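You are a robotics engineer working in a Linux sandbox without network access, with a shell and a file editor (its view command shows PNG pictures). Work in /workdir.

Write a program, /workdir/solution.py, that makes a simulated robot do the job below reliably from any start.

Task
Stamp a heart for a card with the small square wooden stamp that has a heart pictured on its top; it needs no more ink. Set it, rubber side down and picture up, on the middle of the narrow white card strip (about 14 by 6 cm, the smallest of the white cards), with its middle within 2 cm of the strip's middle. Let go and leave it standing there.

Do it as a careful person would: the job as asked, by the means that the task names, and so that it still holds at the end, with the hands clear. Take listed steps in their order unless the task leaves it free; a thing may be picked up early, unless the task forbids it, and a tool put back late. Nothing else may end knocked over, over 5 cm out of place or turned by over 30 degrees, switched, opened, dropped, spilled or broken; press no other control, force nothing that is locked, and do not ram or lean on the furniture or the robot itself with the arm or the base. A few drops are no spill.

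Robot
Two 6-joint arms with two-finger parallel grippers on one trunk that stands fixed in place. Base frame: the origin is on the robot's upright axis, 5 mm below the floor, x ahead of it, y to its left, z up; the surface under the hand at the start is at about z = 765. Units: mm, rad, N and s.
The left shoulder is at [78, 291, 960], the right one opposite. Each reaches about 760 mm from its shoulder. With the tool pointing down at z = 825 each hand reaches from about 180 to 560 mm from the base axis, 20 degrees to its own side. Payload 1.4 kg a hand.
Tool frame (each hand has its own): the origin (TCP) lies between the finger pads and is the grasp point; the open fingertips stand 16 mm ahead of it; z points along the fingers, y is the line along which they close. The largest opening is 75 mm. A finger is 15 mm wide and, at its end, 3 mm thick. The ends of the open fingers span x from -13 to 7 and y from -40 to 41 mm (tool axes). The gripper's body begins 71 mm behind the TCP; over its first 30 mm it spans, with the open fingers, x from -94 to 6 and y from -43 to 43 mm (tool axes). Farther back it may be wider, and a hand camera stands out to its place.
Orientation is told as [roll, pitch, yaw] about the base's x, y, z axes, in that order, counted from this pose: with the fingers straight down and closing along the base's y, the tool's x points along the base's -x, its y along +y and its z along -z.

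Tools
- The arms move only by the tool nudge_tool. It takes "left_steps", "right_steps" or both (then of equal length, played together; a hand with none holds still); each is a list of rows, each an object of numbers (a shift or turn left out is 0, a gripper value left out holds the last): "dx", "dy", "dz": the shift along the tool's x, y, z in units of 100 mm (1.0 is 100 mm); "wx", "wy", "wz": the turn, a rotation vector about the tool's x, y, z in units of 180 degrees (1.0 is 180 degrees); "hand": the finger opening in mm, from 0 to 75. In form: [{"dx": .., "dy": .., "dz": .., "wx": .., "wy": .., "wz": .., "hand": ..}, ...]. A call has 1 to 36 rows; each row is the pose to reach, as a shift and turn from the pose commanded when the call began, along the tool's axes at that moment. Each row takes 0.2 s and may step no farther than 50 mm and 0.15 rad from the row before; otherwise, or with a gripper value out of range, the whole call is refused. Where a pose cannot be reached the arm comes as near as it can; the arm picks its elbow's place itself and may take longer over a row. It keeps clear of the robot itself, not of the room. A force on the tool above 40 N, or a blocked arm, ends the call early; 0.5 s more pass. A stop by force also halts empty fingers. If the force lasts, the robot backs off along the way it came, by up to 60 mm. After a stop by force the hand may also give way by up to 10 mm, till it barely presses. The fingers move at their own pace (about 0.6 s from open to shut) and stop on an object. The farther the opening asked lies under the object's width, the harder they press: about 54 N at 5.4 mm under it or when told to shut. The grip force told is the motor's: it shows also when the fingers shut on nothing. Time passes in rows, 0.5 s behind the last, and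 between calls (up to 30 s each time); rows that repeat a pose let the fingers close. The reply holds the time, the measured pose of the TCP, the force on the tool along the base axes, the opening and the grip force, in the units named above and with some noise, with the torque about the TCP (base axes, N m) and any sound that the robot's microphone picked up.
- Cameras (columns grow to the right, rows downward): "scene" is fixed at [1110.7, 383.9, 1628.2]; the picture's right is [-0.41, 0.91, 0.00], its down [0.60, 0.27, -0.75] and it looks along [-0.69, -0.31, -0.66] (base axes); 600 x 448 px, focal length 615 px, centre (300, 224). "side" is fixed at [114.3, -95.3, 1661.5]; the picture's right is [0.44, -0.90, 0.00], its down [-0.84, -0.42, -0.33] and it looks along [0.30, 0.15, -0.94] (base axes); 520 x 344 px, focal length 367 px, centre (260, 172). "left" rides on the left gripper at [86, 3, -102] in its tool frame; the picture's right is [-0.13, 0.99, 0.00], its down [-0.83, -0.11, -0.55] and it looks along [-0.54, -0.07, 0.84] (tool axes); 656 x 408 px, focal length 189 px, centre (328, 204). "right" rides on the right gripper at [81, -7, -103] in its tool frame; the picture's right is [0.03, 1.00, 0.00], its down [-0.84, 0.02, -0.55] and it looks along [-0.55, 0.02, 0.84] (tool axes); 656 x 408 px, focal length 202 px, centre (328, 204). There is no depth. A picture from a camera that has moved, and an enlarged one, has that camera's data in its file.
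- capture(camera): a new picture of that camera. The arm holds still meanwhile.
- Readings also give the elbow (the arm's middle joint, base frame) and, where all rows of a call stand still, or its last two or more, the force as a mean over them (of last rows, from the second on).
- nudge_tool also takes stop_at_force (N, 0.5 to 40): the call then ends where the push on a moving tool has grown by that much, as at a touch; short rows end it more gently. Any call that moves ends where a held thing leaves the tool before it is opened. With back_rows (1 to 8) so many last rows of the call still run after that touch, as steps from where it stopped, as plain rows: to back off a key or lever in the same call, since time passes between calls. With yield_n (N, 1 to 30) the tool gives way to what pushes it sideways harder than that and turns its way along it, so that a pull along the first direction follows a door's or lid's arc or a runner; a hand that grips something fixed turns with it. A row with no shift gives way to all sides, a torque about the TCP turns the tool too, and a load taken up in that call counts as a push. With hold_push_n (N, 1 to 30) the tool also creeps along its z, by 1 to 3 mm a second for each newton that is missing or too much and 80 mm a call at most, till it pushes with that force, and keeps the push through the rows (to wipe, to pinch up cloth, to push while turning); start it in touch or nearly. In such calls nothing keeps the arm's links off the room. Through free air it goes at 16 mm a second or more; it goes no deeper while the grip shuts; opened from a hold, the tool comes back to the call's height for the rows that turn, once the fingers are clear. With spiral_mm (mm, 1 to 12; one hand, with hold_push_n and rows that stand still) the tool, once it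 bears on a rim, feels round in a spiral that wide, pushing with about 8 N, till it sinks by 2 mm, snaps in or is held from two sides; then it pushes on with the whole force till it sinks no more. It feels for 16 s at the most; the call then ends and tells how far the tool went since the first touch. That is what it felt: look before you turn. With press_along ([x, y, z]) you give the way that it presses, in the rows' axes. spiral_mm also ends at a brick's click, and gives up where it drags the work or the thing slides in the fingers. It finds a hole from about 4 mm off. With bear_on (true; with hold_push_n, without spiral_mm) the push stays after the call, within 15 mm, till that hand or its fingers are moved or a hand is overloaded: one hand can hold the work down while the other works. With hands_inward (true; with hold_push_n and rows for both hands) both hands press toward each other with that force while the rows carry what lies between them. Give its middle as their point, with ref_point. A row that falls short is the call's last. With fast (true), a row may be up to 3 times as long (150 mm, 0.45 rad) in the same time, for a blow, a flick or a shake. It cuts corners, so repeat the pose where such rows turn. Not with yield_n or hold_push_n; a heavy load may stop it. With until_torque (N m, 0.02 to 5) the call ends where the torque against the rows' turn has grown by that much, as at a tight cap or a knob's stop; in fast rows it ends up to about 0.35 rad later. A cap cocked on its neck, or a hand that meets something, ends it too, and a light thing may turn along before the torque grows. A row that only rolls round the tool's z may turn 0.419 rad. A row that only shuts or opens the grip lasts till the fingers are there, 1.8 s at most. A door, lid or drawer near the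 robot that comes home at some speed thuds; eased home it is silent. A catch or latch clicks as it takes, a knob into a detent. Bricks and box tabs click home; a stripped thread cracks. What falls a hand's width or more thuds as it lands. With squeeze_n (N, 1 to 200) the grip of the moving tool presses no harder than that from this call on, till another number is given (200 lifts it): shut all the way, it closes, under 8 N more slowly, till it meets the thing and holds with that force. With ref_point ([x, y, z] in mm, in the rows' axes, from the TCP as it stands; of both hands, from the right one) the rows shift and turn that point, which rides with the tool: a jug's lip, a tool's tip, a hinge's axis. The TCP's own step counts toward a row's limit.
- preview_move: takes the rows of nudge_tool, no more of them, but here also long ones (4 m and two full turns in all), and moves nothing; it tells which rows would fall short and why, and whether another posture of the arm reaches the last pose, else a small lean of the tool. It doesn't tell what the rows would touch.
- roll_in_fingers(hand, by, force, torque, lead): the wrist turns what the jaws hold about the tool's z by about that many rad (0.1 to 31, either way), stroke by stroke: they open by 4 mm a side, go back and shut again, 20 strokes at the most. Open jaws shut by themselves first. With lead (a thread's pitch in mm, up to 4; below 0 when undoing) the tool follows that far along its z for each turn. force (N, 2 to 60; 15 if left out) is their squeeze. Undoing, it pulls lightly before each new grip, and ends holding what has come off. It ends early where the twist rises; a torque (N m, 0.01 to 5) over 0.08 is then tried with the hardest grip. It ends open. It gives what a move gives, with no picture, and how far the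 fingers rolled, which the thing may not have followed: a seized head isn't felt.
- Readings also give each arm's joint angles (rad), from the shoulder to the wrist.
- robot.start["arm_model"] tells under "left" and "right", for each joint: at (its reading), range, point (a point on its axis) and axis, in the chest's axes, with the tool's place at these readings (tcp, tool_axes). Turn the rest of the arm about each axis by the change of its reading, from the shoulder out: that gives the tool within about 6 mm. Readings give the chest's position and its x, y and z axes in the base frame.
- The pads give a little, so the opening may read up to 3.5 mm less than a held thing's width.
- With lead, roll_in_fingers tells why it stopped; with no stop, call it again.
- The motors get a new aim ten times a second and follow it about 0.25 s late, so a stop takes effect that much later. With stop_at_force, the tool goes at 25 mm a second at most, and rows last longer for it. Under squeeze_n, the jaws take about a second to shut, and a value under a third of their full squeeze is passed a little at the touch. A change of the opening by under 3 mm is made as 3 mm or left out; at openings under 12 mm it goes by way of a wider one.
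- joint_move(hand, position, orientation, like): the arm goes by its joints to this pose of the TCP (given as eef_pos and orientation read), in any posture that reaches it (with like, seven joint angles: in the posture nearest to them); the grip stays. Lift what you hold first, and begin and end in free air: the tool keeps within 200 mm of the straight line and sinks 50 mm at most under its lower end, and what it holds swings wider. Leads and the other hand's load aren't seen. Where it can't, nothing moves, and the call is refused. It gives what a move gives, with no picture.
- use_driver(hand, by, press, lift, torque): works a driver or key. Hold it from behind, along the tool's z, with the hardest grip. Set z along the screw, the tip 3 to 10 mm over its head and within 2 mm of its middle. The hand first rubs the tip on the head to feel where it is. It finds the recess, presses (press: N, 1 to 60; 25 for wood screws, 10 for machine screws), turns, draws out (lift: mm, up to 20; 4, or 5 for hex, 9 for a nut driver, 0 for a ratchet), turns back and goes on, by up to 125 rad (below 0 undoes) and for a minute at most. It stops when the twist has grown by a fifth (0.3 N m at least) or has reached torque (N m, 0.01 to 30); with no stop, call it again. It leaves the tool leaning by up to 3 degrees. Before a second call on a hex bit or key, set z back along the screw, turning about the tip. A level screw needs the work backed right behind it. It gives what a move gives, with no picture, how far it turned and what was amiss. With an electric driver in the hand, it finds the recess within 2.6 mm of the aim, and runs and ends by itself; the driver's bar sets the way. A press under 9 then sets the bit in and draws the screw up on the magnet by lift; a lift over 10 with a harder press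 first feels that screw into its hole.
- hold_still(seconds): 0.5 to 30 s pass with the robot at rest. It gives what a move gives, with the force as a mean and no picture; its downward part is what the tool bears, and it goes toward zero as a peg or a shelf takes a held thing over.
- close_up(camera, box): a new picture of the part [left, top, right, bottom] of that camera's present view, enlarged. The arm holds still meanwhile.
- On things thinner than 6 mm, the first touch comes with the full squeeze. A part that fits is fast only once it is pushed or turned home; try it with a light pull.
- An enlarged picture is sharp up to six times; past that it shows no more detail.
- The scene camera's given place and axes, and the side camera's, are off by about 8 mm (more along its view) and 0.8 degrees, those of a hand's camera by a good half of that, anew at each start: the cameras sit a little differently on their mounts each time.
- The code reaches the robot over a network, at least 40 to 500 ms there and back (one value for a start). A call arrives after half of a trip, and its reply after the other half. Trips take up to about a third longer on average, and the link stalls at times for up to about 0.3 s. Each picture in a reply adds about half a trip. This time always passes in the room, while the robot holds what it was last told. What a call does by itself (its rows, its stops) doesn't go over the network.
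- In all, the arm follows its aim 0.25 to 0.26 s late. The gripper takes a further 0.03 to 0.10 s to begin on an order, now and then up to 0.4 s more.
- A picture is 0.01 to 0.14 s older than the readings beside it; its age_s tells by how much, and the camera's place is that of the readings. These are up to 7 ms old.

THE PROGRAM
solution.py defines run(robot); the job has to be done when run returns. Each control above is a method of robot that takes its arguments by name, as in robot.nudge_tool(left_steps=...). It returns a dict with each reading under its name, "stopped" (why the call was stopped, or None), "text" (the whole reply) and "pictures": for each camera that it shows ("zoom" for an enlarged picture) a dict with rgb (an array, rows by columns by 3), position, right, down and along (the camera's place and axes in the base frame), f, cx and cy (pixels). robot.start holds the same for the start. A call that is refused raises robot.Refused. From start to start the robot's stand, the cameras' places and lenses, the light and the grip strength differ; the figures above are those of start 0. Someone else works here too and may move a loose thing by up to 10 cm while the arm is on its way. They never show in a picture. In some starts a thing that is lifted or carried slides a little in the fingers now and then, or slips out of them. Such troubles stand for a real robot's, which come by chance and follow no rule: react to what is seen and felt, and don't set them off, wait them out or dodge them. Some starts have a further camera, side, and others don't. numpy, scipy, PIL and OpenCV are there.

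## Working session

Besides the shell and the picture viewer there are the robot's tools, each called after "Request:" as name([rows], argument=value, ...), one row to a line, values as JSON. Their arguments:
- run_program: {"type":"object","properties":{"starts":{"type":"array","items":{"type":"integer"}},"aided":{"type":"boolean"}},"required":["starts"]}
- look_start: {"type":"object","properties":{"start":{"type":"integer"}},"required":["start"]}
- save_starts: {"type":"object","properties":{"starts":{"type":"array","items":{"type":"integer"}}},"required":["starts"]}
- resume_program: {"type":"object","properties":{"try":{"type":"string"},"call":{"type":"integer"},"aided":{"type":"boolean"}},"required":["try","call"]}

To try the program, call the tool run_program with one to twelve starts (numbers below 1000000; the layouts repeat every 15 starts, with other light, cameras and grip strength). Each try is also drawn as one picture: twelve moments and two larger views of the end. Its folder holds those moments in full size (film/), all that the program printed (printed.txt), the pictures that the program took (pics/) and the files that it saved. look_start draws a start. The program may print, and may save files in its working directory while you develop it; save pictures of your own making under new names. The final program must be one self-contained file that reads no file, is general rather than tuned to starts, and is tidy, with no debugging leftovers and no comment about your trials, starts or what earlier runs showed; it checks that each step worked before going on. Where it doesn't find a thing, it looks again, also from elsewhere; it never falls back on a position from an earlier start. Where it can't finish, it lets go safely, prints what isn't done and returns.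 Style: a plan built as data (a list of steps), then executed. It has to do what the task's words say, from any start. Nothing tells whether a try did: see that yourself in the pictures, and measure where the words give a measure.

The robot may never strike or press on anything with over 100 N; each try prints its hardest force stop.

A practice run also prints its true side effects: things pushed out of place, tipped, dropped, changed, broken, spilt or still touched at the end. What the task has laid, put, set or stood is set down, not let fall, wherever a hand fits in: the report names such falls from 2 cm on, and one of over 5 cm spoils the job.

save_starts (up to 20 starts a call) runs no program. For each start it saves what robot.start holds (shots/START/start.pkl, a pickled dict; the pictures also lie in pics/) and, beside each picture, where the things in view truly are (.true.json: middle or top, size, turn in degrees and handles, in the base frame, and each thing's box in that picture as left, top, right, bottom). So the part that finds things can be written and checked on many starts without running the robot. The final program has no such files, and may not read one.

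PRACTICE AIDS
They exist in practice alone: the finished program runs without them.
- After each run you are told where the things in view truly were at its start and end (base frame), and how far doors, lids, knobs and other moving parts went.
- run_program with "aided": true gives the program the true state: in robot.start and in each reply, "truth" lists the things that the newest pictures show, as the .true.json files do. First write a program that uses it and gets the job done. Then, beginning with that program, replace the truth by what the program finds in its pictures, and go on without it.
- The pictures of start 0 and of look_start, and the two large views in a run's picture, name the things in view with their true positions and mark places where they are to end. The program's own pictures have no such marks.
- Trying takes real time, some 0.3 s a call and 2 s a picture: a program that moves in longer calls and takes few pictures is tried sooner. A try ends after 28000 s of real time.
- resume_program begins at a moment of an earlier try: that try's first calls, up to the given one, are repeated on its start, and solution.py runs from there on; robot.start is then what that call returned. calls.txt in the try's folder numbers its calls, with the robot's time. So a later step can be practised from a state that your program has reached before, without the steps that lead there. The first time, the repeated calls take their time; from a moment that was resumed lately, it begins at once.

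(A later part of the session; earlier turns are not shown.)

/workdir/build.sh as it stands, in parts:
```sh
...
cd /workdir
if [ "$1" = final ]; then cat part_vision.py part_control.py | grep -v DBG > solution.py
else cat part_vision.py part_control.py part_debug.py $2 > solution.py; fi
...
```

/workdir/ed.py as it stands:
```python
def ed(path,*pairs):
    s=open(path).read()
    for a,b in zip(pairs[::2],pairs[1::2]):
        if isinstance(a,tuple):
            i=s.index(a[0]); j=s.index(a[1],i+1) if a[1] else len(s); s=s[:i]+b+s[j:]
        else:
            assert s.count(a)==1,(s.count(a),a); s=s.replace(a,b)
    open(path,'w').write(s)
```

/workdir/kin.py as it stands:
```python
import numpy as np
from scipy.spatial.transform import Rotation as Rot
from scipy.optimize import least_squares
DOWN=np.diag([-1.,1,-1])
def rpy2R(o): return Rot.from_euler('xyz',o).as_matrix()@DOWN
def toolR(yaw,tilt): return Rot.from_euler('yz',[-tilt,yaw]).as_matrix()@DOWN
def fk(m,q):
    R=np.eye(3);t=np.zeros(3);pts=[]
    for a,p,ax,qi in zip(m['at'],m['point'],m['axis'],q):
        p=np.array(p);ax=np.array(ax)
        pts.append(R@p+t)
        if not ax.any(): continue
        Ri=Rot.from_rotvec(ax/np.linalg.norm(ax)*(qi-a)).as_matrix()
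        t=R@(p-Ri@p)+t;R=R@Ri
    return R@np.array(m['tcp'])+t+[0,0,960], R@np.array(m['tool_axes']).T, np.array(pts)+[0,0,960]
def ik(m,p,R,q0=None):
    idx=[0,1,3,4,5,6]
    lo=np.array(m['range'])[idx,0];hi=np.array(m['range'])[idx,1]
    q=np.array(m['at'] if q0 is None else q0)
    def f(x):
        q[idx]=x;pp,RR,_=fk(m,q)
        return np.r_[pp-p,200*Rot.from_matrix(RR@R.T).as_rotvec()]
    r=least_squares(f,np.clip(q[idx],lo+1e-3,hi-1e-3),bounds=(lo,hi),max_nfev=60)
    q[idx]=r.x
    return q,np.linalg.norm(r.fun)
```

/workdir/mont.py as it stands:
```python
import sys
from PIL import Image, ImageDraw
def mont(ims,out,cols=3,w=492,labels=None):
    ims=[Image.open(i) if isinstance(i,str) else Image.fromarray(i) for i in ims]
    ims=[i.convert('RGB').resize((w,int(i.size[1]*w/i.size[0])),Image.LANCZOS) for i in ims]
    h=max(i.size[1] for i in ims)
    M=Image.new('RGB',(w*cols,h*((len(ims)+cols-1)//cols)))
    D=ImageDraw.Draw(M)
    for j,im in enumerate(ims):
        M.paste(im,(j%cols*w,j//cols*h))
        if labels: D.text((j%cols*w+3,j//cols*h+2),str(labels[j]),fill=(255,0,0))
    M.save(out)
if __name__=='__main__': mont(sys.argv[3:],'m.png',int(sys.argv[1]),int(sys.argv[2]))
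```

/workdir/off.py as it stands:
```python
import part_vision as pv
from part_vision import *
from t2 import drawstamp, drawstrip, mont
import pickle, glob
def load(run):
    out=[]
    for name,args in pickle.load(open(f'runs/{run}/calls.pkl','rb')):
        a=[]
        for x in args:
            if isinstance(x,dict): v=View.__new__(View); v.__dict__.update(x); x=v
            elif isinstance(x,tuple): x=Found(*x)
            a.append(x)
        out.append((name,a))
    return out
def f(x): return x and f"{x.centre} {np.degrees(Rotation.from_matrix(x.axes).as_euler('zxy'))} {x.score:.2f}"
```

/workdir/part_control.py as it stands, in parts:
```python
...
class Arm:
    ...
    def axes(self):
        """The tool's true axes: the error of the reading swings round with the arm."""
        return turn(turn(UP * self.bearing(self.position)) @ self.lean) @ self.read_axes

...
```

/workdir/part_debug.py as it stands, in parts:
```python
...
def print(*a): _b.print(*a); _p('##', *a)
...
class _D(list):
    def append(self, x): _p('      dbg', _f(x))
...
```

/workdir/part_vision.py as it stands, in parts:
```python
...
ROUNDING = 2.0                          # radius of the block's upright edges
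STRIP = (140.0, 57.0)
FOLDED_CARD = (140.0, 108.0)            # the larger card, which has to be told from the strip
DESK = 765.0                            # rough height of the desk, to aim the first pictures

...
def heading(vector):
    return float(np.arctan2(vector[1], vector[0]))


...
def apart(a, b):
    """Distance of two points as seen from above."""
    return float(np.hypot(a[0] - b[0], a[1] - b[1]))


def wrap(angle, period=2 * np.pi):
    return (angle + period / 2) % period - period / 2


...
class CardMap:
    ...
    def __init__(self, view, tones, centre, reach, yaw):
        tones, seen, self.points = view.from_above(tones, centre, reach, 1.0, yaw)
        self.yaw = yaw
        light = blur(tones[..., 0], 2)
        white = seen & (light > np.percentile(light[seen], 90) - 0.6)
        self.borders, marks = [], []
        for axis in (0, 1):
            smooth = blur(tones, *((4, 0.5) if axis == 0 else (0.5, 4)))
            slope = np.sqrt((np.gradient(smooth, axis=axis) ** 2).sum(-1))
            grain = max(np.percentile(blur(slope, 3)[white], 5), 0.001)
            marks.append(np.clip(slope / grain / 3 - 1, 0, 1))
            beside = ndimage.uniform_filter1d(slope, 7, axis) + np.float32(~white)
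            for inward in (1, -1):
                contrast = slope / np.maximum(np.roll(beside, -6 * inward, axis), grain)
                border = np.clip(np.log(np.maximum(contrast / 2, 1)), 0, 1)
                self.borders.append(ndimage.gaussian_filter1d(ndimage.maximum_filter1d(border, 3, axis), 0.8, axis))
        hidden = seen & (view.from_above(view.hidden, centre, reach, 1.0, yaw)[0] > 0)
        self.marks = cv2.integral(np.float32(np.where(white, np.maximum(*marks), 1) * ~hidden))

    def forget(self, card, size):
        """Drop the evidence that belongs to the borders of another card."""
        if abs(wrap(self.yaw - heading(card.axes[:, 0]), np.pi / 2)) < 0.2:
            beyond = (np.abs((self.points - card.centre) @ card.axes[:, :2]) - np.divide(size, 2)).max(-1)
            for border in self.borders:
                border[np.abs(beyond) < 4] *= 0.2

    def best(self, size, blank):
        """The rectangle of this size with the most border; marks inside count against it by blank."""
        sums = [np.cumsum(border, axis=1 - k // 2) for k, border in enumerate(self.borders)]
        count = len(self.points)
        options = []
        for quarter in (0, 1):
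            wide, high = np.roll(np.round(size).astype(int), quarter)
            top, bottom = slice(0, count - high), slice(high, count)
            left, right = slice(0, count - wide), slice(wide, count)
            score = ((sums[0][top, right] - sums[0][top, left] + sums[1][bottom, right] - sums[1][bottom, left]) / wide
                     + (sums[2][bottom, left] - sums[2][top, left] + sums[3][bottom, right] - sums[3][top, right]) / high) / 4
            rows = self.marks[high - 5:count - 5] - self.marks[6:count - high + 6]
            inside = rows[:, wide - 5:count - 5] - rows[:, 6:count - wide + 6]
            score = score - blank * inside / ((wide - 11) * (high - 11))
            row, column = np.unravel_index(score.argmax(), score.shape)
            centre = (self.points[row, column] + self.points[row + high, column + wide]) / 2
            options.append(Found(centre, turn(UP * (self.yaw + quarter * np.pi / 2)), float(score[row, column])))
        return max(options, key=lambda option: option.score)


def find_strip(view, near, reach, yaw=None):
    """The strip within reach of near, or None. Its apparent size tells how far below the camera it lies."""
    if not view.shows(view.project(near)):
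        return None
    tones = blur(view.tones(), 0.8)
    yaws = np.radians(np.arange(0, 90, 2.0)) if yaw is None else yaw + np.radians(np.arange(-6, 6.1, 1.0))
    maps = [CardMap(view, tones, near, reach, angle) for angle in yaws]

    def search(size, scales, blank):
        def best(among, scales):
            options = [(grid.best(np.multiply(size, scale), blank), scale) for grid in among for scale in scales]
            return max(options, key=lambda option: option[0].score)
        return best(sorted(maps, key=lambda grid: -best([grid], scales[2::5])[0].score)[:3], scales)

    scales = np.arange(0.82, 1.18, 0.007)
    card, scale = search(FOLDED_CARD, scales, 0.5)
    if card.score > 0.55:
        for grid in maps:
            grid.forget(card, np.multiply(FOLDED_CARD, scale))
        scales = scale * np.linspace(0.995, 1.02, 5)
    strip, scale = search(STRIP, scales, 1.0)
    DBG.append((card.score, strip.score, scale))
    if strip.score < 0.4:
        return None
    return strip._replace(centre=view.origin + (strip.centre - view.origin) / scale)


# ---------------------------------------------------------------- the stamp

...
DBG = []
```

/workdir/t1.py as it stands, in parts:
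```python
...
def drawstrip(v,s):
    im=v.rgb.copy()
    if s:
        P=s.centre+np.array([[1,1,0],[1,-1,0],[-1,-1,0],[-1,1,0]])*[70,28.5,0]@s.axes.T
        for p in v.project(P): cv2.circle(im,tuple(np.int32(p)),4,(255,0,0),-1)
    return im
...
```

```bash
cd /workdir && ls runs/005_start6 && cut -c1-230 runs/005_start6/out.txt | head -90
```

```text
calls.pkl
calls.txt
film
film.png
out.txt
pics
printed.txt
solution.py
STEP find the strip
    0 levelling [-0.7 -2.3  0. ]
    1 levelling [ 0.6 -0.7 -0. ]
    2 white_places ([548. 232. 765.], [484.   0. 765.], [408. 280. 765.], [652. 356. 765.])
    3 white_places ([516. 228. 765.], [528. -12. 765.], [608. 376. 765.], [936. 276. 765.])
 c3 3.6 r d282.2 [268.5, -358.3, 993.9] F [0.8, -0.5, -1.4] 75.1   | [285.0, 14.0, 797.0] 0 786.0 [550.0, 146.0, 773.0]
 c4 5.1 l d118.6 [443.5, 244.2, 940.4] F [2.8, 1.2, 2.0] 75.1   | [285.0, 14.0, 797.0] 0 786.0 [550.0, 146.0, 773.0]
    4 levelling [ 0.1 -1.2 -0. ]
    5 white_places ([532. 122. 765.], [572. 322. 765.], [548. -46. 765.], [420. 258. 765.])
    6 levelling [ 0.2 -1.2 -0. ]
      dbg (0.79, 0.96, 1.00)
    7 find_strip [556.4 137.4 764.3] [92.  0.  0.] 0.96
 c7 11.5 l d95.3 [466.1, 166.6, 889.6] F [-7.7, 3.2, 0.2] 75.1   | [285.0, 14.0, 797.0] 0 786.0 [550.0, 146.0, 773.0]
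    8 levelling [ 0.2 -1.1 -0. ]
      dbg (0.82, 0.96, 1.00)
    9 find_strip [554.1 139.1 765. ] [92.  0.  0.] 0.96
STEP sight the fingertips
 c9 14.1 l d32.3 [490.8, 159.7, 869.3] F [-9.1, 3.7, -1.7] 75.1   | [285.0, 14.0, 797.0] 0 786.0 [550.0, 146.0, 773.0]
    10 find_fingertips [[517.8 152.7]
 [ 72.8 191.5]]
      dbg (tips, [-6.2  4.7 -2.1], [5.3 6.  1.1], 0.20)
STEP find the stamp
 c11 16.1 l d206.1 [365.6, 12.7, 935.3] F [-2.7, 4.5, -3.4] 75.1   | [285.0, 14.0, 797.0] 0 786.0 [550.0, 146.0, 773.0]
    11 levelling [ 0.2 -1.4 -0. ]
    12 heart_places ([290.   9. 793.], [ 537.5 -192.   793. ], [ 594.5 -180.   793. ], [492.5   0.  793. ])
      dbg 0.98
    13 find_heart [291.6  11.5 792.4] [-86.9   0.    0. ] 0.98
 c14 18.2 l d85.2 [292.0, 10.2, 897.7] F [3.4, -3.1, 0.7] 75.1   | [285.0, 14.0, 797.0] 0 786.0 [550.0, 146.0, 773.0]
      dbg 0.97
    14 find_heart [291.    9.8 793.8] [-86.8   0.    0. ] 0.97
      dbg 0.97
    15 fit_block [291.  10. 795.] [-86.8   1.3   1.2] 0.97
STEP reach for the stamp
  preview every row is in reach
  preview every row is in reach
 c18 21.3 l d14.6 [289.5, 14.9, 881.0] F [5.0, -4.6, 0.2] 75.1   | [285.0, 14.0, 797.0] 0 786.0 [550.0, 146.0, 773.0]
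 c19 22.5 l d32.6 [293.3, 12.1, 854.5] F [-0.2, -0.4, 2.5] 75.1   | [285.0, 14.0, 797.0] 0 786.0 [550.0, 146.0, 773.0]
      dbg 0.94
    16 fit_block [288.2   6.  796.7] [-86.3   0.7  -0.2] 0.94
 c21 24.4 l d36.6 [288.4, 10.0, 817.8] F [-0.3, 3.2, 2.7] 75.1   | [285.0, 14.0, 797.0] 0 786.0 [550.0, 146.0, 773.0]
      dbg 0.93
    17 fit_block [286.4   5.3 797.2] [-86.4   0.2  -0.3] 0.93
 c23 25.8 l d10.3 [285.2, 8.6, 808.0] F [-0.2, 1.0, 2.6] 75.1   | [285.0, 14.0, 797.0] 0 786.0 [550.0, 146.0, 773.0]
      dbg 0.91
    18 fit_block [285.9   5.8 798.1] [-86.8   0.2  -0. ] 0.91
STEP grip and lift it
 c25 27.8 l d0.0 [285.5, 8.5, 807.7] F [0.6, -0.1, 1.1] 32.2   | [285.0, 14.0, 797.0] 0 786.0 [550.0, 146.0, 773.0]
 c26 28.8 l d12.0 [282.4, 12.8, 808.9] F [0.2, 0.1, -3.9] 32.2   | [281.0, 18.0, 798.0] 2 786.0 [550.0, 146.0, 773.0]
 c27 29.8 l d10.8 [282.1, 12.2, 821.8] F [-0.1, 0.0, -2.9] 32.2   | [281.0, 18.0, 811.0] 1 799.0 [550.0, 146.0, 773.0]
      dbg 0.89
    19 fit_block [281.9   8.8 811.6] [-88.2   1.    1.5] 0.89
STEP carry it over the strip
  preview every row is in reach
 c30 34.0 l d297.0 [550.4, 134.3, 822.7] F [-6.7, 3.1, -0.4] 32.2   | [543.0, 132.0, 815.0] 1 803.0 [550.0, 146.0, 773.0]
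    20 levelling [-0. -1.  0.]
      dbg (0.69, 0.51, 0.84)
    21 find_strip [601.  168.1 745.4] [92.  0.  0.] 0.51
      dbg 0.94
    22 fit_block [554.6 134.2 812.3] [ 0.6  0.  -0.7] 0.94
  preview every row is in reach
 c34 37.0 l d63.6 [598.1, 167.8, 797.3] F [-9.9, 1.8, 0.2] 32.2   | [591.0, 166.0, 789.0] 0 777.0 [550.0, 146.0, 773.0]
    23 levelling [-0.1 -1.   0. ]
      dbg (0.55, 0.19, 1.09)
    24 find_strip None
    25 levelling [-0.  -1.4  0. ]
      dbg (0.55, 0.51, 0.83)
    26 find_strip [636.3  94.3 725.5] [2. 0. 0.] 0.51
      dbg 0.94
    27 fit_block [602.1 167.9 787. ] [ 2.3  0.3 -0.4] 0.94
  preview left hand would fall short: row 1 (row 1: the arm is stretched; short by 6.0 mm and 0.0 rad; no clea
  preview every row is in reach
 c40 46.5 l d82.9 [646.0, 105.2, 791.0] F [-14.9, 7.3, 5.0] 32.2   | [641.0, 109.0, 783.0] 2 770.0 [576.0, 107.0, 773.0]
    28 levelling [ 0.7 -1.5 -0. ]
      dbg (0.22, 0.22, 1.03)
    29 find_strip None
    30 levelling [ 0.2 -1.2 -0. ]
      dbg (0.66, 0.39, 0.90)
    31 find_strip None
## Could not carry it over the strip: the strip is no longer where it was
 c43 53.1 l d32.5 [633.2, 104.9, 793.7] F [-4.7, 2.2, -1.1] 32.2   | [627.0, 109.0, 784.0] 2 772.0 [544.0, 87.0, 773.0]
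 c44 54.1 l d29.8 [634.3, 102.5, 818.5] F [-4.7, 1.9, -2.6] 32.2   | [628.0, 106.0, 809.0] 2 797.0 [544.0, 87.0, 773.0]
 c45 55.0 l d5.0 [634.8, 102.2, 823.5] F [8.5, -2.6, -3.1] 32.2   | [628.0, 106.0, 813.0] 2 801.0 [544.0, 87.0, 773.0]
 c46 59.4 l d361.1 [288.2, 6.3, 839.2] F [3.6, -3.5, -1.1] 32.2   | [287.0, 11.0, 828.0] 1 817.0 [544.0, 87.0, 773.0]
 c47 60.6 l d15.3 [288.3, 5.8, 831.7] F [-0.7, 0.4, 2.8] 32.2   | [288.0, 11.0, 821.0] 2 809.0 [544.0, 87.0, 773.0]
 c48 61.6 l d11.6 [287.7, 5.8, 820.7] F [0.9, -0.1, 2.3] 32.2   | [287.0, 11.0, 810.0] 2 798.0 [544.0, 87.0, 773.0]
 c49 62.7 l d6.1 [288.0, 5.3, 813.8] F [-0.7, 0.9, 2.4] 32.2   | [288.0, 11.0, 804.0] 2 791.0 [544.0, 87.0, 773.0]
 c50 63.7 l d3.6 [287.8, 5.5, 810.6] F [0.4, 1.0, 1.3] 32.2   | [288.0, 11.0, 800.0] 2 788.0 [544.0, 87.0, 773.0]
 c51 64.6 l d2.0 [288.0, 5.1, 808.1] F [0.4, 0.1, 2.3] 32.2   | [288.0, 10.0, 798.0] 2 785.0 [544.0, 87.0, 773.0]
 c52 65.4 l d2.0 [288.8, 4.3, 808.0] F [0.2, -0.6, 2.8] 32.2   | [289.0, 9.0, 798.0] 3 785.0 [544.0, 87.0, 773.0]
 c53 66.6 l d0.0 [286.7, 5.4, 804.7] F [-1.3, 1.3, 0.4] 74.8   | [289.0, 9.0, 797.0] 0 786.0 [544.0, 87.0, 773.0]
```

```bash
cd /workdir && cat t2.py | head -50; for s in 8 11; do echo == $s; sed -n '/STEP grip/,/## Could/p' runs/005_start$s/out.txt | cut -c1-200 | head -40; done
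```

```text
from t1 import *
from kin import rpy2R
def drawstamp(v,s,crop=True):
    im=v.rgb.copy()
    if s:
        P,_=block_outline((v.origin-s.centre)@s.axes)
        for p in v.project(s.centre+P@s.axes.T): cv2.circle(im,tuple(np.int32(np.round(p))),1,(255,0,0),-1)
        if crop:
            k=v.f/((s.centre-v.origin)@v.axes[:,2])
            im=cv2.getRectSubPix(im,(int(80*k),int(56*k)),tuple(v.project(s.centre)))
    return im
if __name__=='__main__':
  for i in ['003_start%d'%k for k in [1,2,3,4,5,6,7,9]]:
    L=pickle.load(open(f'runs/{i}/log.pkl','rb')); E=np.eye(3); held=None
    for t,r in L:
        if 'left_eef_pos' in r: tcp=np.array(r['left_eef_pos']);RT=rpy2R(r['left_orientation']);gap=r['left_finger_gap']
        if t=='start': st=np.array([x for x in (r['truth']['things'] if isinstance(r['truth'],dict) else r['truth']) if x['name']=='wooden heart stamp'][0]['centre'])
        if t in('start','survey'):
            v=View(r['pictures']['left']); E=levelling(v); v.shift(E,tcp,tcp)
            print(i,t,np.array(heart_places(v,np.array([450,0,800.]),350))[:,:2].ravel(),st[:2],'white',np.array(white_places(v,np.array([550,0,765.]),400))[:,:2].ravel())
        if 'zoom' in r['pictures']:
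            v=View(r['pictures']['zoom']).shift(E,tcp,tcp); t0=time.time(); st=np.array(r['T']['wooden heart stamp']['centre'])
            if t=='stamp0': s=find_heart(v,st+UP*11)
            elif t in('stamp1','stamp2'):
                s=fit_block(v,last,15,[UP*a for a in(-.07,0,.07)])
                if s: held=Found(RT.T@(s.centre-tcp),RT.T@s.axes,0)
            elif t in('held','over','down') and gap>20:
                s=fit_block(v,Found(RT@held.centre+tcp,RT@held.axes,0),12,[RT[:,1]*a for a in(-.15,0,.15)])
            elif t=='end': s=find_heart(v,np.array(r['T']['white card strip']['centre'])+UP*23)
            else: continue
            last=s or last
            print('  ',t,s and s.centre-st,s and np.degrees(Rotation.from_matrix(s.axes).as_euler('zxy')),round(DBG[-1],2),round(time.time()-t0,1), s and (E@RT).T@(s.centre-tcp))
            if t!='stamp0': ims.append(drawstamp(v,s));lab.append(i[-1]+t)
  mont(ims,'m.png',7,220,lab)
== 8
STEP grip and lift it
 c25 32.1 l d0.0 [288.3, 28.7, 810.4] F [0.6, 1.3, 2.2] 32.6   | [290.0, 51.0, 791.0] 0 779.0 [552.0, 187.0, 766.0]
 c26 33.2 l d12.0 [284.0, 32.7, 813.0] F [0.9, -0.3, -4.4] 32.6   | [284.0, 55.0, 793.0] 2 781.0 [552.0, 187.0, 766.0]
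 c27 34.3 l d9.4 [284.4, 32.2, 823.8] F [0.1, 0.6, -3.5] 32.6   | [285.0, 54.0, 804.0] 1 792.0 [552.0, 187.0, 766.0]
      dbg 0.91
    19 fit_block [284.2  30.2 812.8] [-89.4   1.3  -0.3] 0.91
STEP carry it over the strip
  preview every row is in reach
 c30 39.2 l d300.6 [550.8, 169.2, 829.0] F [-5.4, 1.2, 0.2] 32.6   | [545.0, 172.0, 807.0] 3 794.0 [552.0, 187.0, 766.0]
    20 levelling [-1.7  3.2 -0. ]
      dbg (0.66, 0.53, 0.84)
    21 find_strip [605.1 163.9 750.7] [91.  0.  0.] 0.53
      dbg 0.96
    22 fit_block [553.3 168.3 817.9] [-0.4 -2.2 -1.3] 0.96
  preview every row is in reach
 c34 42.6 l d59.0 [602.4, 164.8, 802.0] F [-8.8, 2.6, 1.0] 32.6   | [595.0, 170.0, 780.0] 1 768.0 [552.0, 187.0, 766.0]
    23 levelling [-1.9  3.1 -0.1]
      dbg (0.49, 0.56, 0.85)
    24 find_strip [628.8 230.5 735. ] [180.   0.   0.] 0.56
      dbg 0.96
    25 fit_block [604.7 164.7 790.9] [ 0.7  1.  -0. ] 0.96
  preview every row is in reach
 c38 46.5 l d71.8 [634.9, 223.3, 798.7] F [-9.9, 1.2, 4.1] 32.6   | [628.0, 226.0, 777.0] 2 765.0 [575.0, 233.0, 766.0]
    26 levelling [-2.4  3.  -0.1]
      dbg (0.15, 0.22, 0.85)
    27 find_strip None
    28 levelling [-2.3  3.2 -0.1]
      dbg (0.41, 0.64, 0.82)
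    29 find_strip [700.5 348.5 712.7] [110.   0.   0.] 0.64
      dbg 0.95
    30 fit_block [637.7 223.1 787.6] [-0.1  0.7 -1.8] 0.95
  preview left hand would fall short: row 1 (row 1: the arm is stretched; short by 18.0 mm and 0.035 rad; no c
  preview every row is in reach
 c44 57.6 l d144.4 [703.9, 309.2, 796.6] F [-16.0, -6.5, 11.4] 32.3   | [688.0, 300.0, 777.0] 6 763.0 [609.0, 297.0, 766.0]
    31 levelling [-3.5  3.6 -0.1]
      dbg (0.07, 0.18, 0.82)
    32 find_strip None
    33 levelling [-3.3  3.9 -0.1]
      dbg (0.48, 0.48, 0.85)
    34 find_strip [725.2 245.9 690.6] [48.  0.  0.] 0.48
== 11
STEP grip and lift it
 c27 29.2 l d0.0 [326.9, -63.7, 804.1] F [-2.0, 2.0, 1.0] 32.0   | [329.0, -59.0, 792.0] 0 780.0 [610.0, 29.0, 767.0]
 c28 30.2 l d12.0 [324.1, -61.6, 804.8] F [-0.5, 0.0, -2.4] 32.0   | [326.0, -57.0, 792.0] 1 780.0 [610.0, 29.0, 767.0]
 c29 31.2 l d11.3 [324.9, -61.8, 816.5] F [0.5, 0.6, -2.8] 32.0   | [327.0, -57.0, 804.0] 1 792.0 [610.0, 29.0, 767.0]
      dbg 0.90
    20 fit_block [324.  -64.4 805.9] [-94.6   1.    1.9] 0.90
STEP carry it over the strip
  preview left hand would fall short: row 1 (row 1: the arm is stretched; short by 10.0 mm and 0.052 rad; no c
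  preview every row is in reach
 c33 35.6 l d299.0 [609.5, 23.3, 829.5] F [-6.7, 3.5, 0.4] 32.0   | [602.0, 22.0, 814.0] 6 801.0 [610.0, 29.0, 767.0]
    21 levelling [ 2.3 -1.7 -0. ]
      dbg (0.65, 0.52, 0.82)
    22 find_strip [656.9  -6.2 740.9] [85.  0.  0.] 0.52
      dbg 0.87
    23 fit_block [612.7  21.3 814.5] [-26.3  -0.9  -1.7] 0.87
  preview left hand would fall short: row 1 (row 1: the arm is stretched; short by 63.0 mm and 0.297 rad; no c
  preview left hand would fall short: row 1 (row 1: the arm is stretched; short by 49.0 mm and 0.017 rad; no c
  preview left hand would fall short: row 1 (row 1: the arm is stretched; short by 42.0 mm and 0.017 rad; no c
  preview left hand would fall short: row 1 (row 1: the arm is stretched; short by 40.0 mm and 0.017 rad; no c
  preview left hand would fall short: row 1 (row 1: the arm is stretched; short by 35.0 mm and 0.017 rad; no c
  preview left hand would fall short: row 1 (row 1: the arm is stretched; short by 27.0 mm and 0.017 rad; no c
  preview left hand would fall short: row 1 (row 1: the arm is stretched; short by 14.0 mm and 0.017 rad; no c
  preview every row is in reach
 c44 39.4 l d57.0 [650.0, 1.0, 797.3] F [-11.7, 5.8, 2.1] 32.0   | [644.0, 0.0, 782.0] 13 767.0 [616.0, 25.0, 767.0]
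    24 levelling [ 2.3 -2.4 -0. ]
      dbg (0.57, 0.29, 0.90)
    25 find_strip None
    26 levelling [ 2.2 -1.5 -0. ]
      dbg (0.62, 0.37, 0.85)
    27 find_strip None
## Could not carry it over the strip: the strip is no longer where it was
STEP grip and lift it
 c86 83.5 l d0.0 [324.7, -63.0, 805.1] F [-2.8, 1.6, 0.4] 32.0   | [326.0, -60.0, 792.0] 1 780.0 [616.0, 25.0, 767.0]
 c87 84.6 l d12.0 [321.8, -60.1, 806.0] F [-0.4, -0.9, -3.8] 32.0   | [323.0, -57.0, 792.0] 1 780.0 [616.0, 25.0, 767.0]
 c88 85.6 l d11.1 [322.1, -60.0, 817.1] F [0.9, -1.4, -4.0] 32.0   | [323.0, -57.0, 803.0] 1 791.0 [616.0, 25.0, 767.0]
      dbg 0.51
    47 fit_block None
      dbg 0.79
    48 fit_block [322.6 -60.5 805.5] [-94.   11.5  -0.5] 0.79
STEP carry it over the strip
```

```bash
cd /workdir && grep -n "def drawstrip" -A12 t1.py; cat > /tmp/a.py <<'E'
import sys; sys.path.insert(0,'/workdir')
from off import *
ims=[];lab=[]
for r,i in [('005_start6',21),('005_start8',21),('005_start11',22),('005_start0',None),('005_start10',None)]:
    L=load(r)
    if i is None: i=[k for k,(n,a) in enumerate(L) if n=='find_strip' and a[0].hidden.any()][0]
    n,a=L[i]; s=find_strip(*a); print(r,f(s),DBG[-1],a[1],a[0].origin,a[0].size,a[0].f)
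    im=drawstrip(a[0],s)
    ims.append(im);lab.append(r)
mont(ims,'m.png',3,600,lab)
E
python3 /tmp/a.py
```

```text
6:def drawstrip(v,s):
7-    im=v.rgb.copy()
8-    if s:
9-        P=s.centre+np.array([[1,1,0],[1,-1,0],[-1,-1,0],[-1,1,0]])*[70,28.5,0]@s.axes.T
10-        for p in v.project(P): cv2.circle(im,tuple(np.int32(p)),4,(255,0,0),-1)
11-    return im
12-if __name__=='__main__':
13-  for i in ['002_start0']+['003_start%d'%k for k in [1,2,3,4,5,6,7,9]]:
14-    L=pickle.load(open(f'runs/{i}/log.pkl','rb'))
15-    for t,r in L:
16-        if 'left_eef_pos' in r: tcp=np.array(r['left_eef_pos'])
17-        if t=='start': sp=np.array([x for x in (r['truth']['things'] if isinstance(r['truth'],dict) else r['truth']) if x['name']=='white card strip'][0]['centre'])
18-        if 'zoom' in r['pictures'] and t.split('_')[0] in('look1','over','look2'):
005_start6 [601.  168.1 745.4] [92.  0.  0.] 0.51 (0.6872911684833124, 0.50804699935776, np.float64(0.8363999999999999)) [554.1 139.1 765. ] [431.5 138.5 865.3] [656 408] 362.7
005_start8 [605.1 163.9 750.7] [91.  0.  0.] 0.53 (0.6629781826198963, 0.5285865374274571, np.float64(0.8363999999999999)) [552.  173.3 769.8] [433.9 178.3 867.5] [656 408] 310.8
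005_start11 [656.9  -6.2 740.9] [85.  0.  0.] 0.52 (0.6512234631193792, 0.5223627386207694, np.float64(0.822865)) [611.3  29.6 763.8] [500.   82.2 869.9] [656 408] 349.9
005_start0 [613.3  66.5 765. ] [81.  0.  0.] 0.69 (0.820226737608211, 0.6940684930615504, np.float64(0.9900250000000002)) [603.4  63.4 766. ] [481.8  80.6 858.4] [656 408] 349.5
005_start10 [612.9 143.2 776.7] [92.  0.  0.] 0.76 (0.7521559231350751, 0.7612345141443521, np.float64(1.1222212500000002)) [622.9 154.3 765.1] [478.5 145.  871.2] [656 408] 439.1
```

View /workdir/m.png

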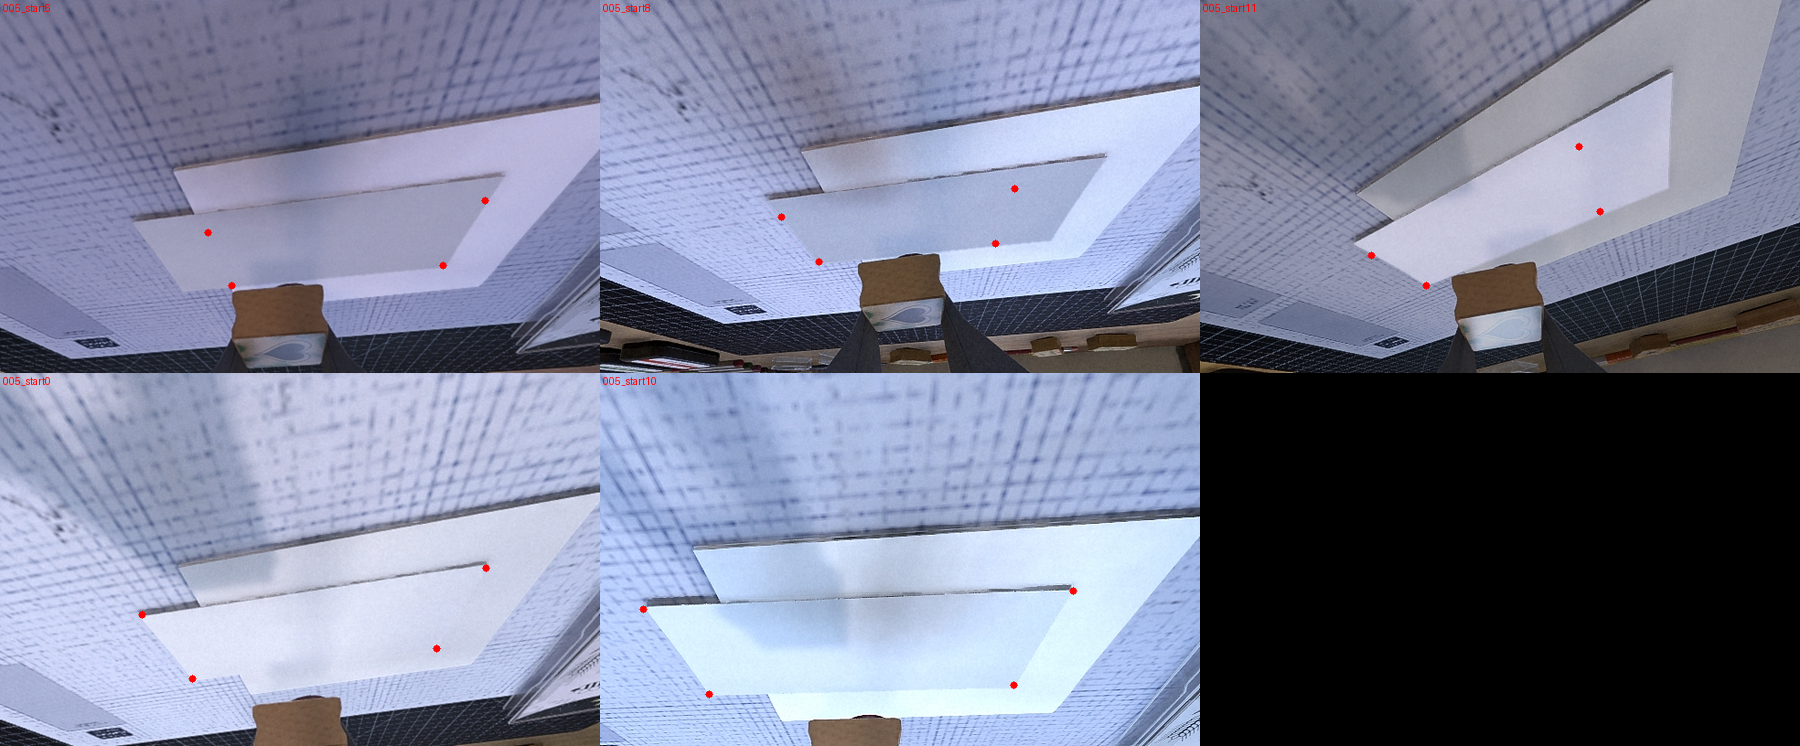

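```bash
cd /workdir && cp part_vision.py /tmp/pv_old.py && cat > /tmp/e.py <<'E'
import sys; sys.path.insert(0,'/workdir')
from ed import ed
ed('part_vision.py',
'STRIP = (140.0, 57.0)\nFOLDED_CARD = (140.0, 108.0)            # the larger card, which has to be told from the strip\n',
'STRIP = np.array([140.0, 57.0])\nSTRIP_THICKNESS = 1.5\nFOLDED_CARD = np.array([140.0, 108.0])  # the larger card, which has to be told from the strip\n',
('    def forget(self, card, size):','        count = len(self.points)'),
'''        self.sums = self.running_sums(self.borders)

    @staticmethod
    def running_sums(borders):
        return [np.cumsum(border, axis=1 - k // 2) for k, border in enumerate(borders)]

    def without(self, card, size):
        """This map with little left of the evidence that belongs to the borders of another card."""
        rest = copy(self)
        if abs(wrap(self.yaw - heading(card.axes[:, 0]), np.pi / 2)) < 0.2:
            beyond = np.abs((self.points - card.centre) @ card.axes[:, :2]) - size / 2
            weight = np.where(np.abs(np.maximum(beyond[..., 0], beyond[..., 1])) < 4, np.float32(0.2), np.float32(1))
            rest.sums = self.running_sums([border * weight for border in self.borders])
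        return rest

    def best(self, size, blank):
        """The rectangle of this size with the most border; marks inside count against it by blank."""
        sums = self.sums
''',
('    def search(size, scales, blank):','# ---------------------------------------------------------------- the stamp'),
'''    scales = np.arange(0.82, 1.18, 0.008)

    def best(among, size, blank):
        return max((grid.best(size, blank) for grid in among), key=lambda found: found.score)

    def likeliest(size, blank):
        return sorted(maps, key=lambda grid: -max(grid.best(size * scale, blank).score for scale in scales[2::4]))[:3]

    card_maps, strip_maps = likeliest(FOLDED_CARD, 0.5), likeliest(STRIP, 1.0)
    cards = [best(card_maps, FOLDED_CARD * scale, 0.5) for scale in scales]
    card_shows = max(card.score for card in cards) > 0.55
    options = []
    for card, scale in zip(cards, scales):
        among = [grid.without(card, FOLDED_CARD * scale) for grid in strip_maps] if card_shows else strip_maps
        scale = scale * (1 + STRIP_THICKNESS / (view.origin - near)[2])
        strip = best(among, STRIP * scale, 1.0)
        strip = strip._replace(centre=view.origin + (strip.centre - view.origin) / scale)
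        options.append((strip.score + card_shows * card.score, strip))
    total, strip = max(options, key=lambda option: option[0])
    DBG.append((total - strip.score, strip.score, max([o[0] - total for o in options if apart(o[1].centre, strip.centre) > 15] or [-1])))
    return strip if strip.score > 0.45 else None


''')
s=open('part_vision.py').read().replace("~hidden))\n\n        self.sums","~hidden))\n        self.sums").replace("for angle in yaws]\n\n    scales","for angle in yaws]\n    scales"); open('part_vision.py','w').write(s)
E
python3 /tmp/e.py; nproc; cat > t3.py <<'E'
import sys,time,os
os.environ['OMP_NUM_THREADS']='1'
from off import *
from multiprocessing import Pool
cv2.setNumThreads(1)
def one(x):
    r,i,a=x; t=time.time(); s=find_strip(*a)
    return r,i,s,(pv.DBG[-1] if pv.DBG else None),time.time()-t,drawstrip(a[0],s),a[1]
if __name__=='__main__':
    J=[]
    for spec in sys.argv[1:]:
        r,_,idx=spec.partition(':'); L=load(r)
        ks=[k for k,(n,a) in enumerate(L) if n=='find_strip']
        ks=[int(k) for k in idx.split(',')] if idx else ks[:5]
        J+=[(r,k,L[k][1]) for k in ks]
    R=Pool(4).map(one,J)
    for r,i,s,d,t,im,near in R: print(r,i,f(s),np.round(np.array(d)*100),near,round(t,1))
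    mont([x[5] for x in R],'m.png',min(5,len(R)),max(380,min(650,1900//len(R))),[f'{x[0]}:{x[1]}' for x in R])
E
ls runs; python3 t3.py 005_start{0,6,8,10,11} 004_start9
```

```text
2
002_start0
003_start1
003_start2
003_start3
003_start4
003_start5
003_start6
003_start7
003_start9
004_start0
004_start6
004_start9
005_start0
005_start10
005_start11
005_start6
005_start8
005_start0 7 [603.9  63.8 765.6] [82.  0.  0.] 0.65 [ 82.  65. -14.] [600.  36. 765.] 9.9
005_start0 9 [603.   63.6 766.4] [82.  0.  0.] 0.78 [ 83.  78. -46.] [606.   63.6 762.7] 1.6
005_start0 21 [612.   66.7 765.6] [81.  0.  0.] 0.69 [ 82.  69. -41.] [603.4  63.4 766. ] 1.5
005_start0 24 None [ 64.  44. -20.] [613.3  66.5 765. ] 1.1
005_start0 29 [610.9  62.7 765.8] [81.  0.  0.] 0.55 [ 77.  55. -35.] [611.3  65.9 766.3] 1.8
005_start6 7 [555.2 138.1 765.6] [92.  0.  0.] 0.96 [ 79.  96. -49.] [532. 230. 765.] 10.4
005_start6 9 [554.1 139.1 765. ] [92.  0.  0.] 0.96 [ 81.  96. -56.] [556.4 137.4 764.3] 1.8
005_start6 21 [560.5 147.5 771.4] [92.  0.  0.] 0.88 [ 61.  88. -31.] [554.1 139.1 765. ] 1.6
005_start6 24 [633.5  93.6 726.1] [-177.    0.    0.] 0.52 [ 53.  52. -30.] [601.  168.1 745.4] 1.4
005_start6 26 [634.6  94.8 726.3] [2. 0. 0.] 0.51 [ 0. 51. -1.] [601.  168.1 745.4] 8.9
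005_start8 7 [551.1 174.7 769.2] [90.  0.  0.] 0.91 [ 76.  91. -41.] [494. 276. 765.] 9.3
005_start8 9 [550.  173.3 771.3] [90.  0.  0.] 0.97 [ 82.  97. -53.] [551.3 174.6 769. ] 1.6
005_start8 21 [560.2 183.3 777.4] [91.  0.  0.] 0.90 [ 63.  90. -32.] [552.  173.3 769.8] 1.5
005_start8 24 [628.3 230.3 735.3] [180.   0.   0.] 0.56 [  0.  56. -22.] [605.1 163.9 750.7] 0.8
005_start8 27 None [ 0. 22. -4.] [628.8 230.5 735. ] 1.0
005_start10 7 [624.7 153.5 761.7] [92.  0.  0.] 0.95 [ 80.  95. -48.] [614. 146. 765.] 9.5
005_start10 9 [623.6 154.1 764.4] [92.  0.  0.] 0.96 [ 82.  96. -53.] [625.6 153.3 760.7] 1.8
005_start10 21 [612.7 143.2 776.8] [92.  0.  0.] 0.76 [ 75.  76. -32.] [622.9 154.3 765.1] 1.4
005_start10 24 [612.9 141.  778.5] [92.  0.  0.] 0.74 [ 65.  74. -46.] [612.9 143.2 776.7] 1.3
005_start10 27 [611.6 140.4 778.4] [92.  0.  0.] 0.82 [ 69.  82. -47.] [613.6 140.4 778.1] 1.4
005_start11 7 [616.7  30.9 759.8] [84.  0.  0.] 0.97 [ 79.  97. -33.] [580. 138. 765.] 7.9
005_start11 9 [612.8  29.  762.8] [84.  0.  0.] 0.97 [ 82.  97. -57.] [614.4  32.  762. ] 1.3
005_start11 22 [619.9  29.2 768.9] [84.  0.  0.] 0.92 [ 56.  92. -32.] [611.3  29.6 763.8] 1.8
005_start11 25 None [57. 27. -2.] [656.9  -6.2 740.9] 1.3
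005_start11 27 None [62. 36. -2.] [656.9  -6.2 740.9] 7.9
004_start9 7 [629.7   7.6 752.1] [82.  0.  0.] 0.95 [ 80.  95. -33.] [586. -30. 765.] 3.8
004_start9 9 [626.5  10.2 753.1] [83.  0.  0.] 0.97 [ 83.  97. -53.] [628.4   7.1 752.3] 1.5
004_start9 36 [625.3   5.  756.9] [83.  0.  0.] 0.84 [ 78.  84. -50.] [625.1   9.3 755.1] 1.5
004_start9 38 [618.1   1.6 761.7] [84.  0.  0.] 0.56 [ 0. 56. -9.] [625.3   4.9 756.9] 0.6
004_start9 42 [626.4   4.8 756.2] [85.  0.  0.] 0.76 [ 80.  76. -55.] [625.3   4.9 756.9] 1.0
```

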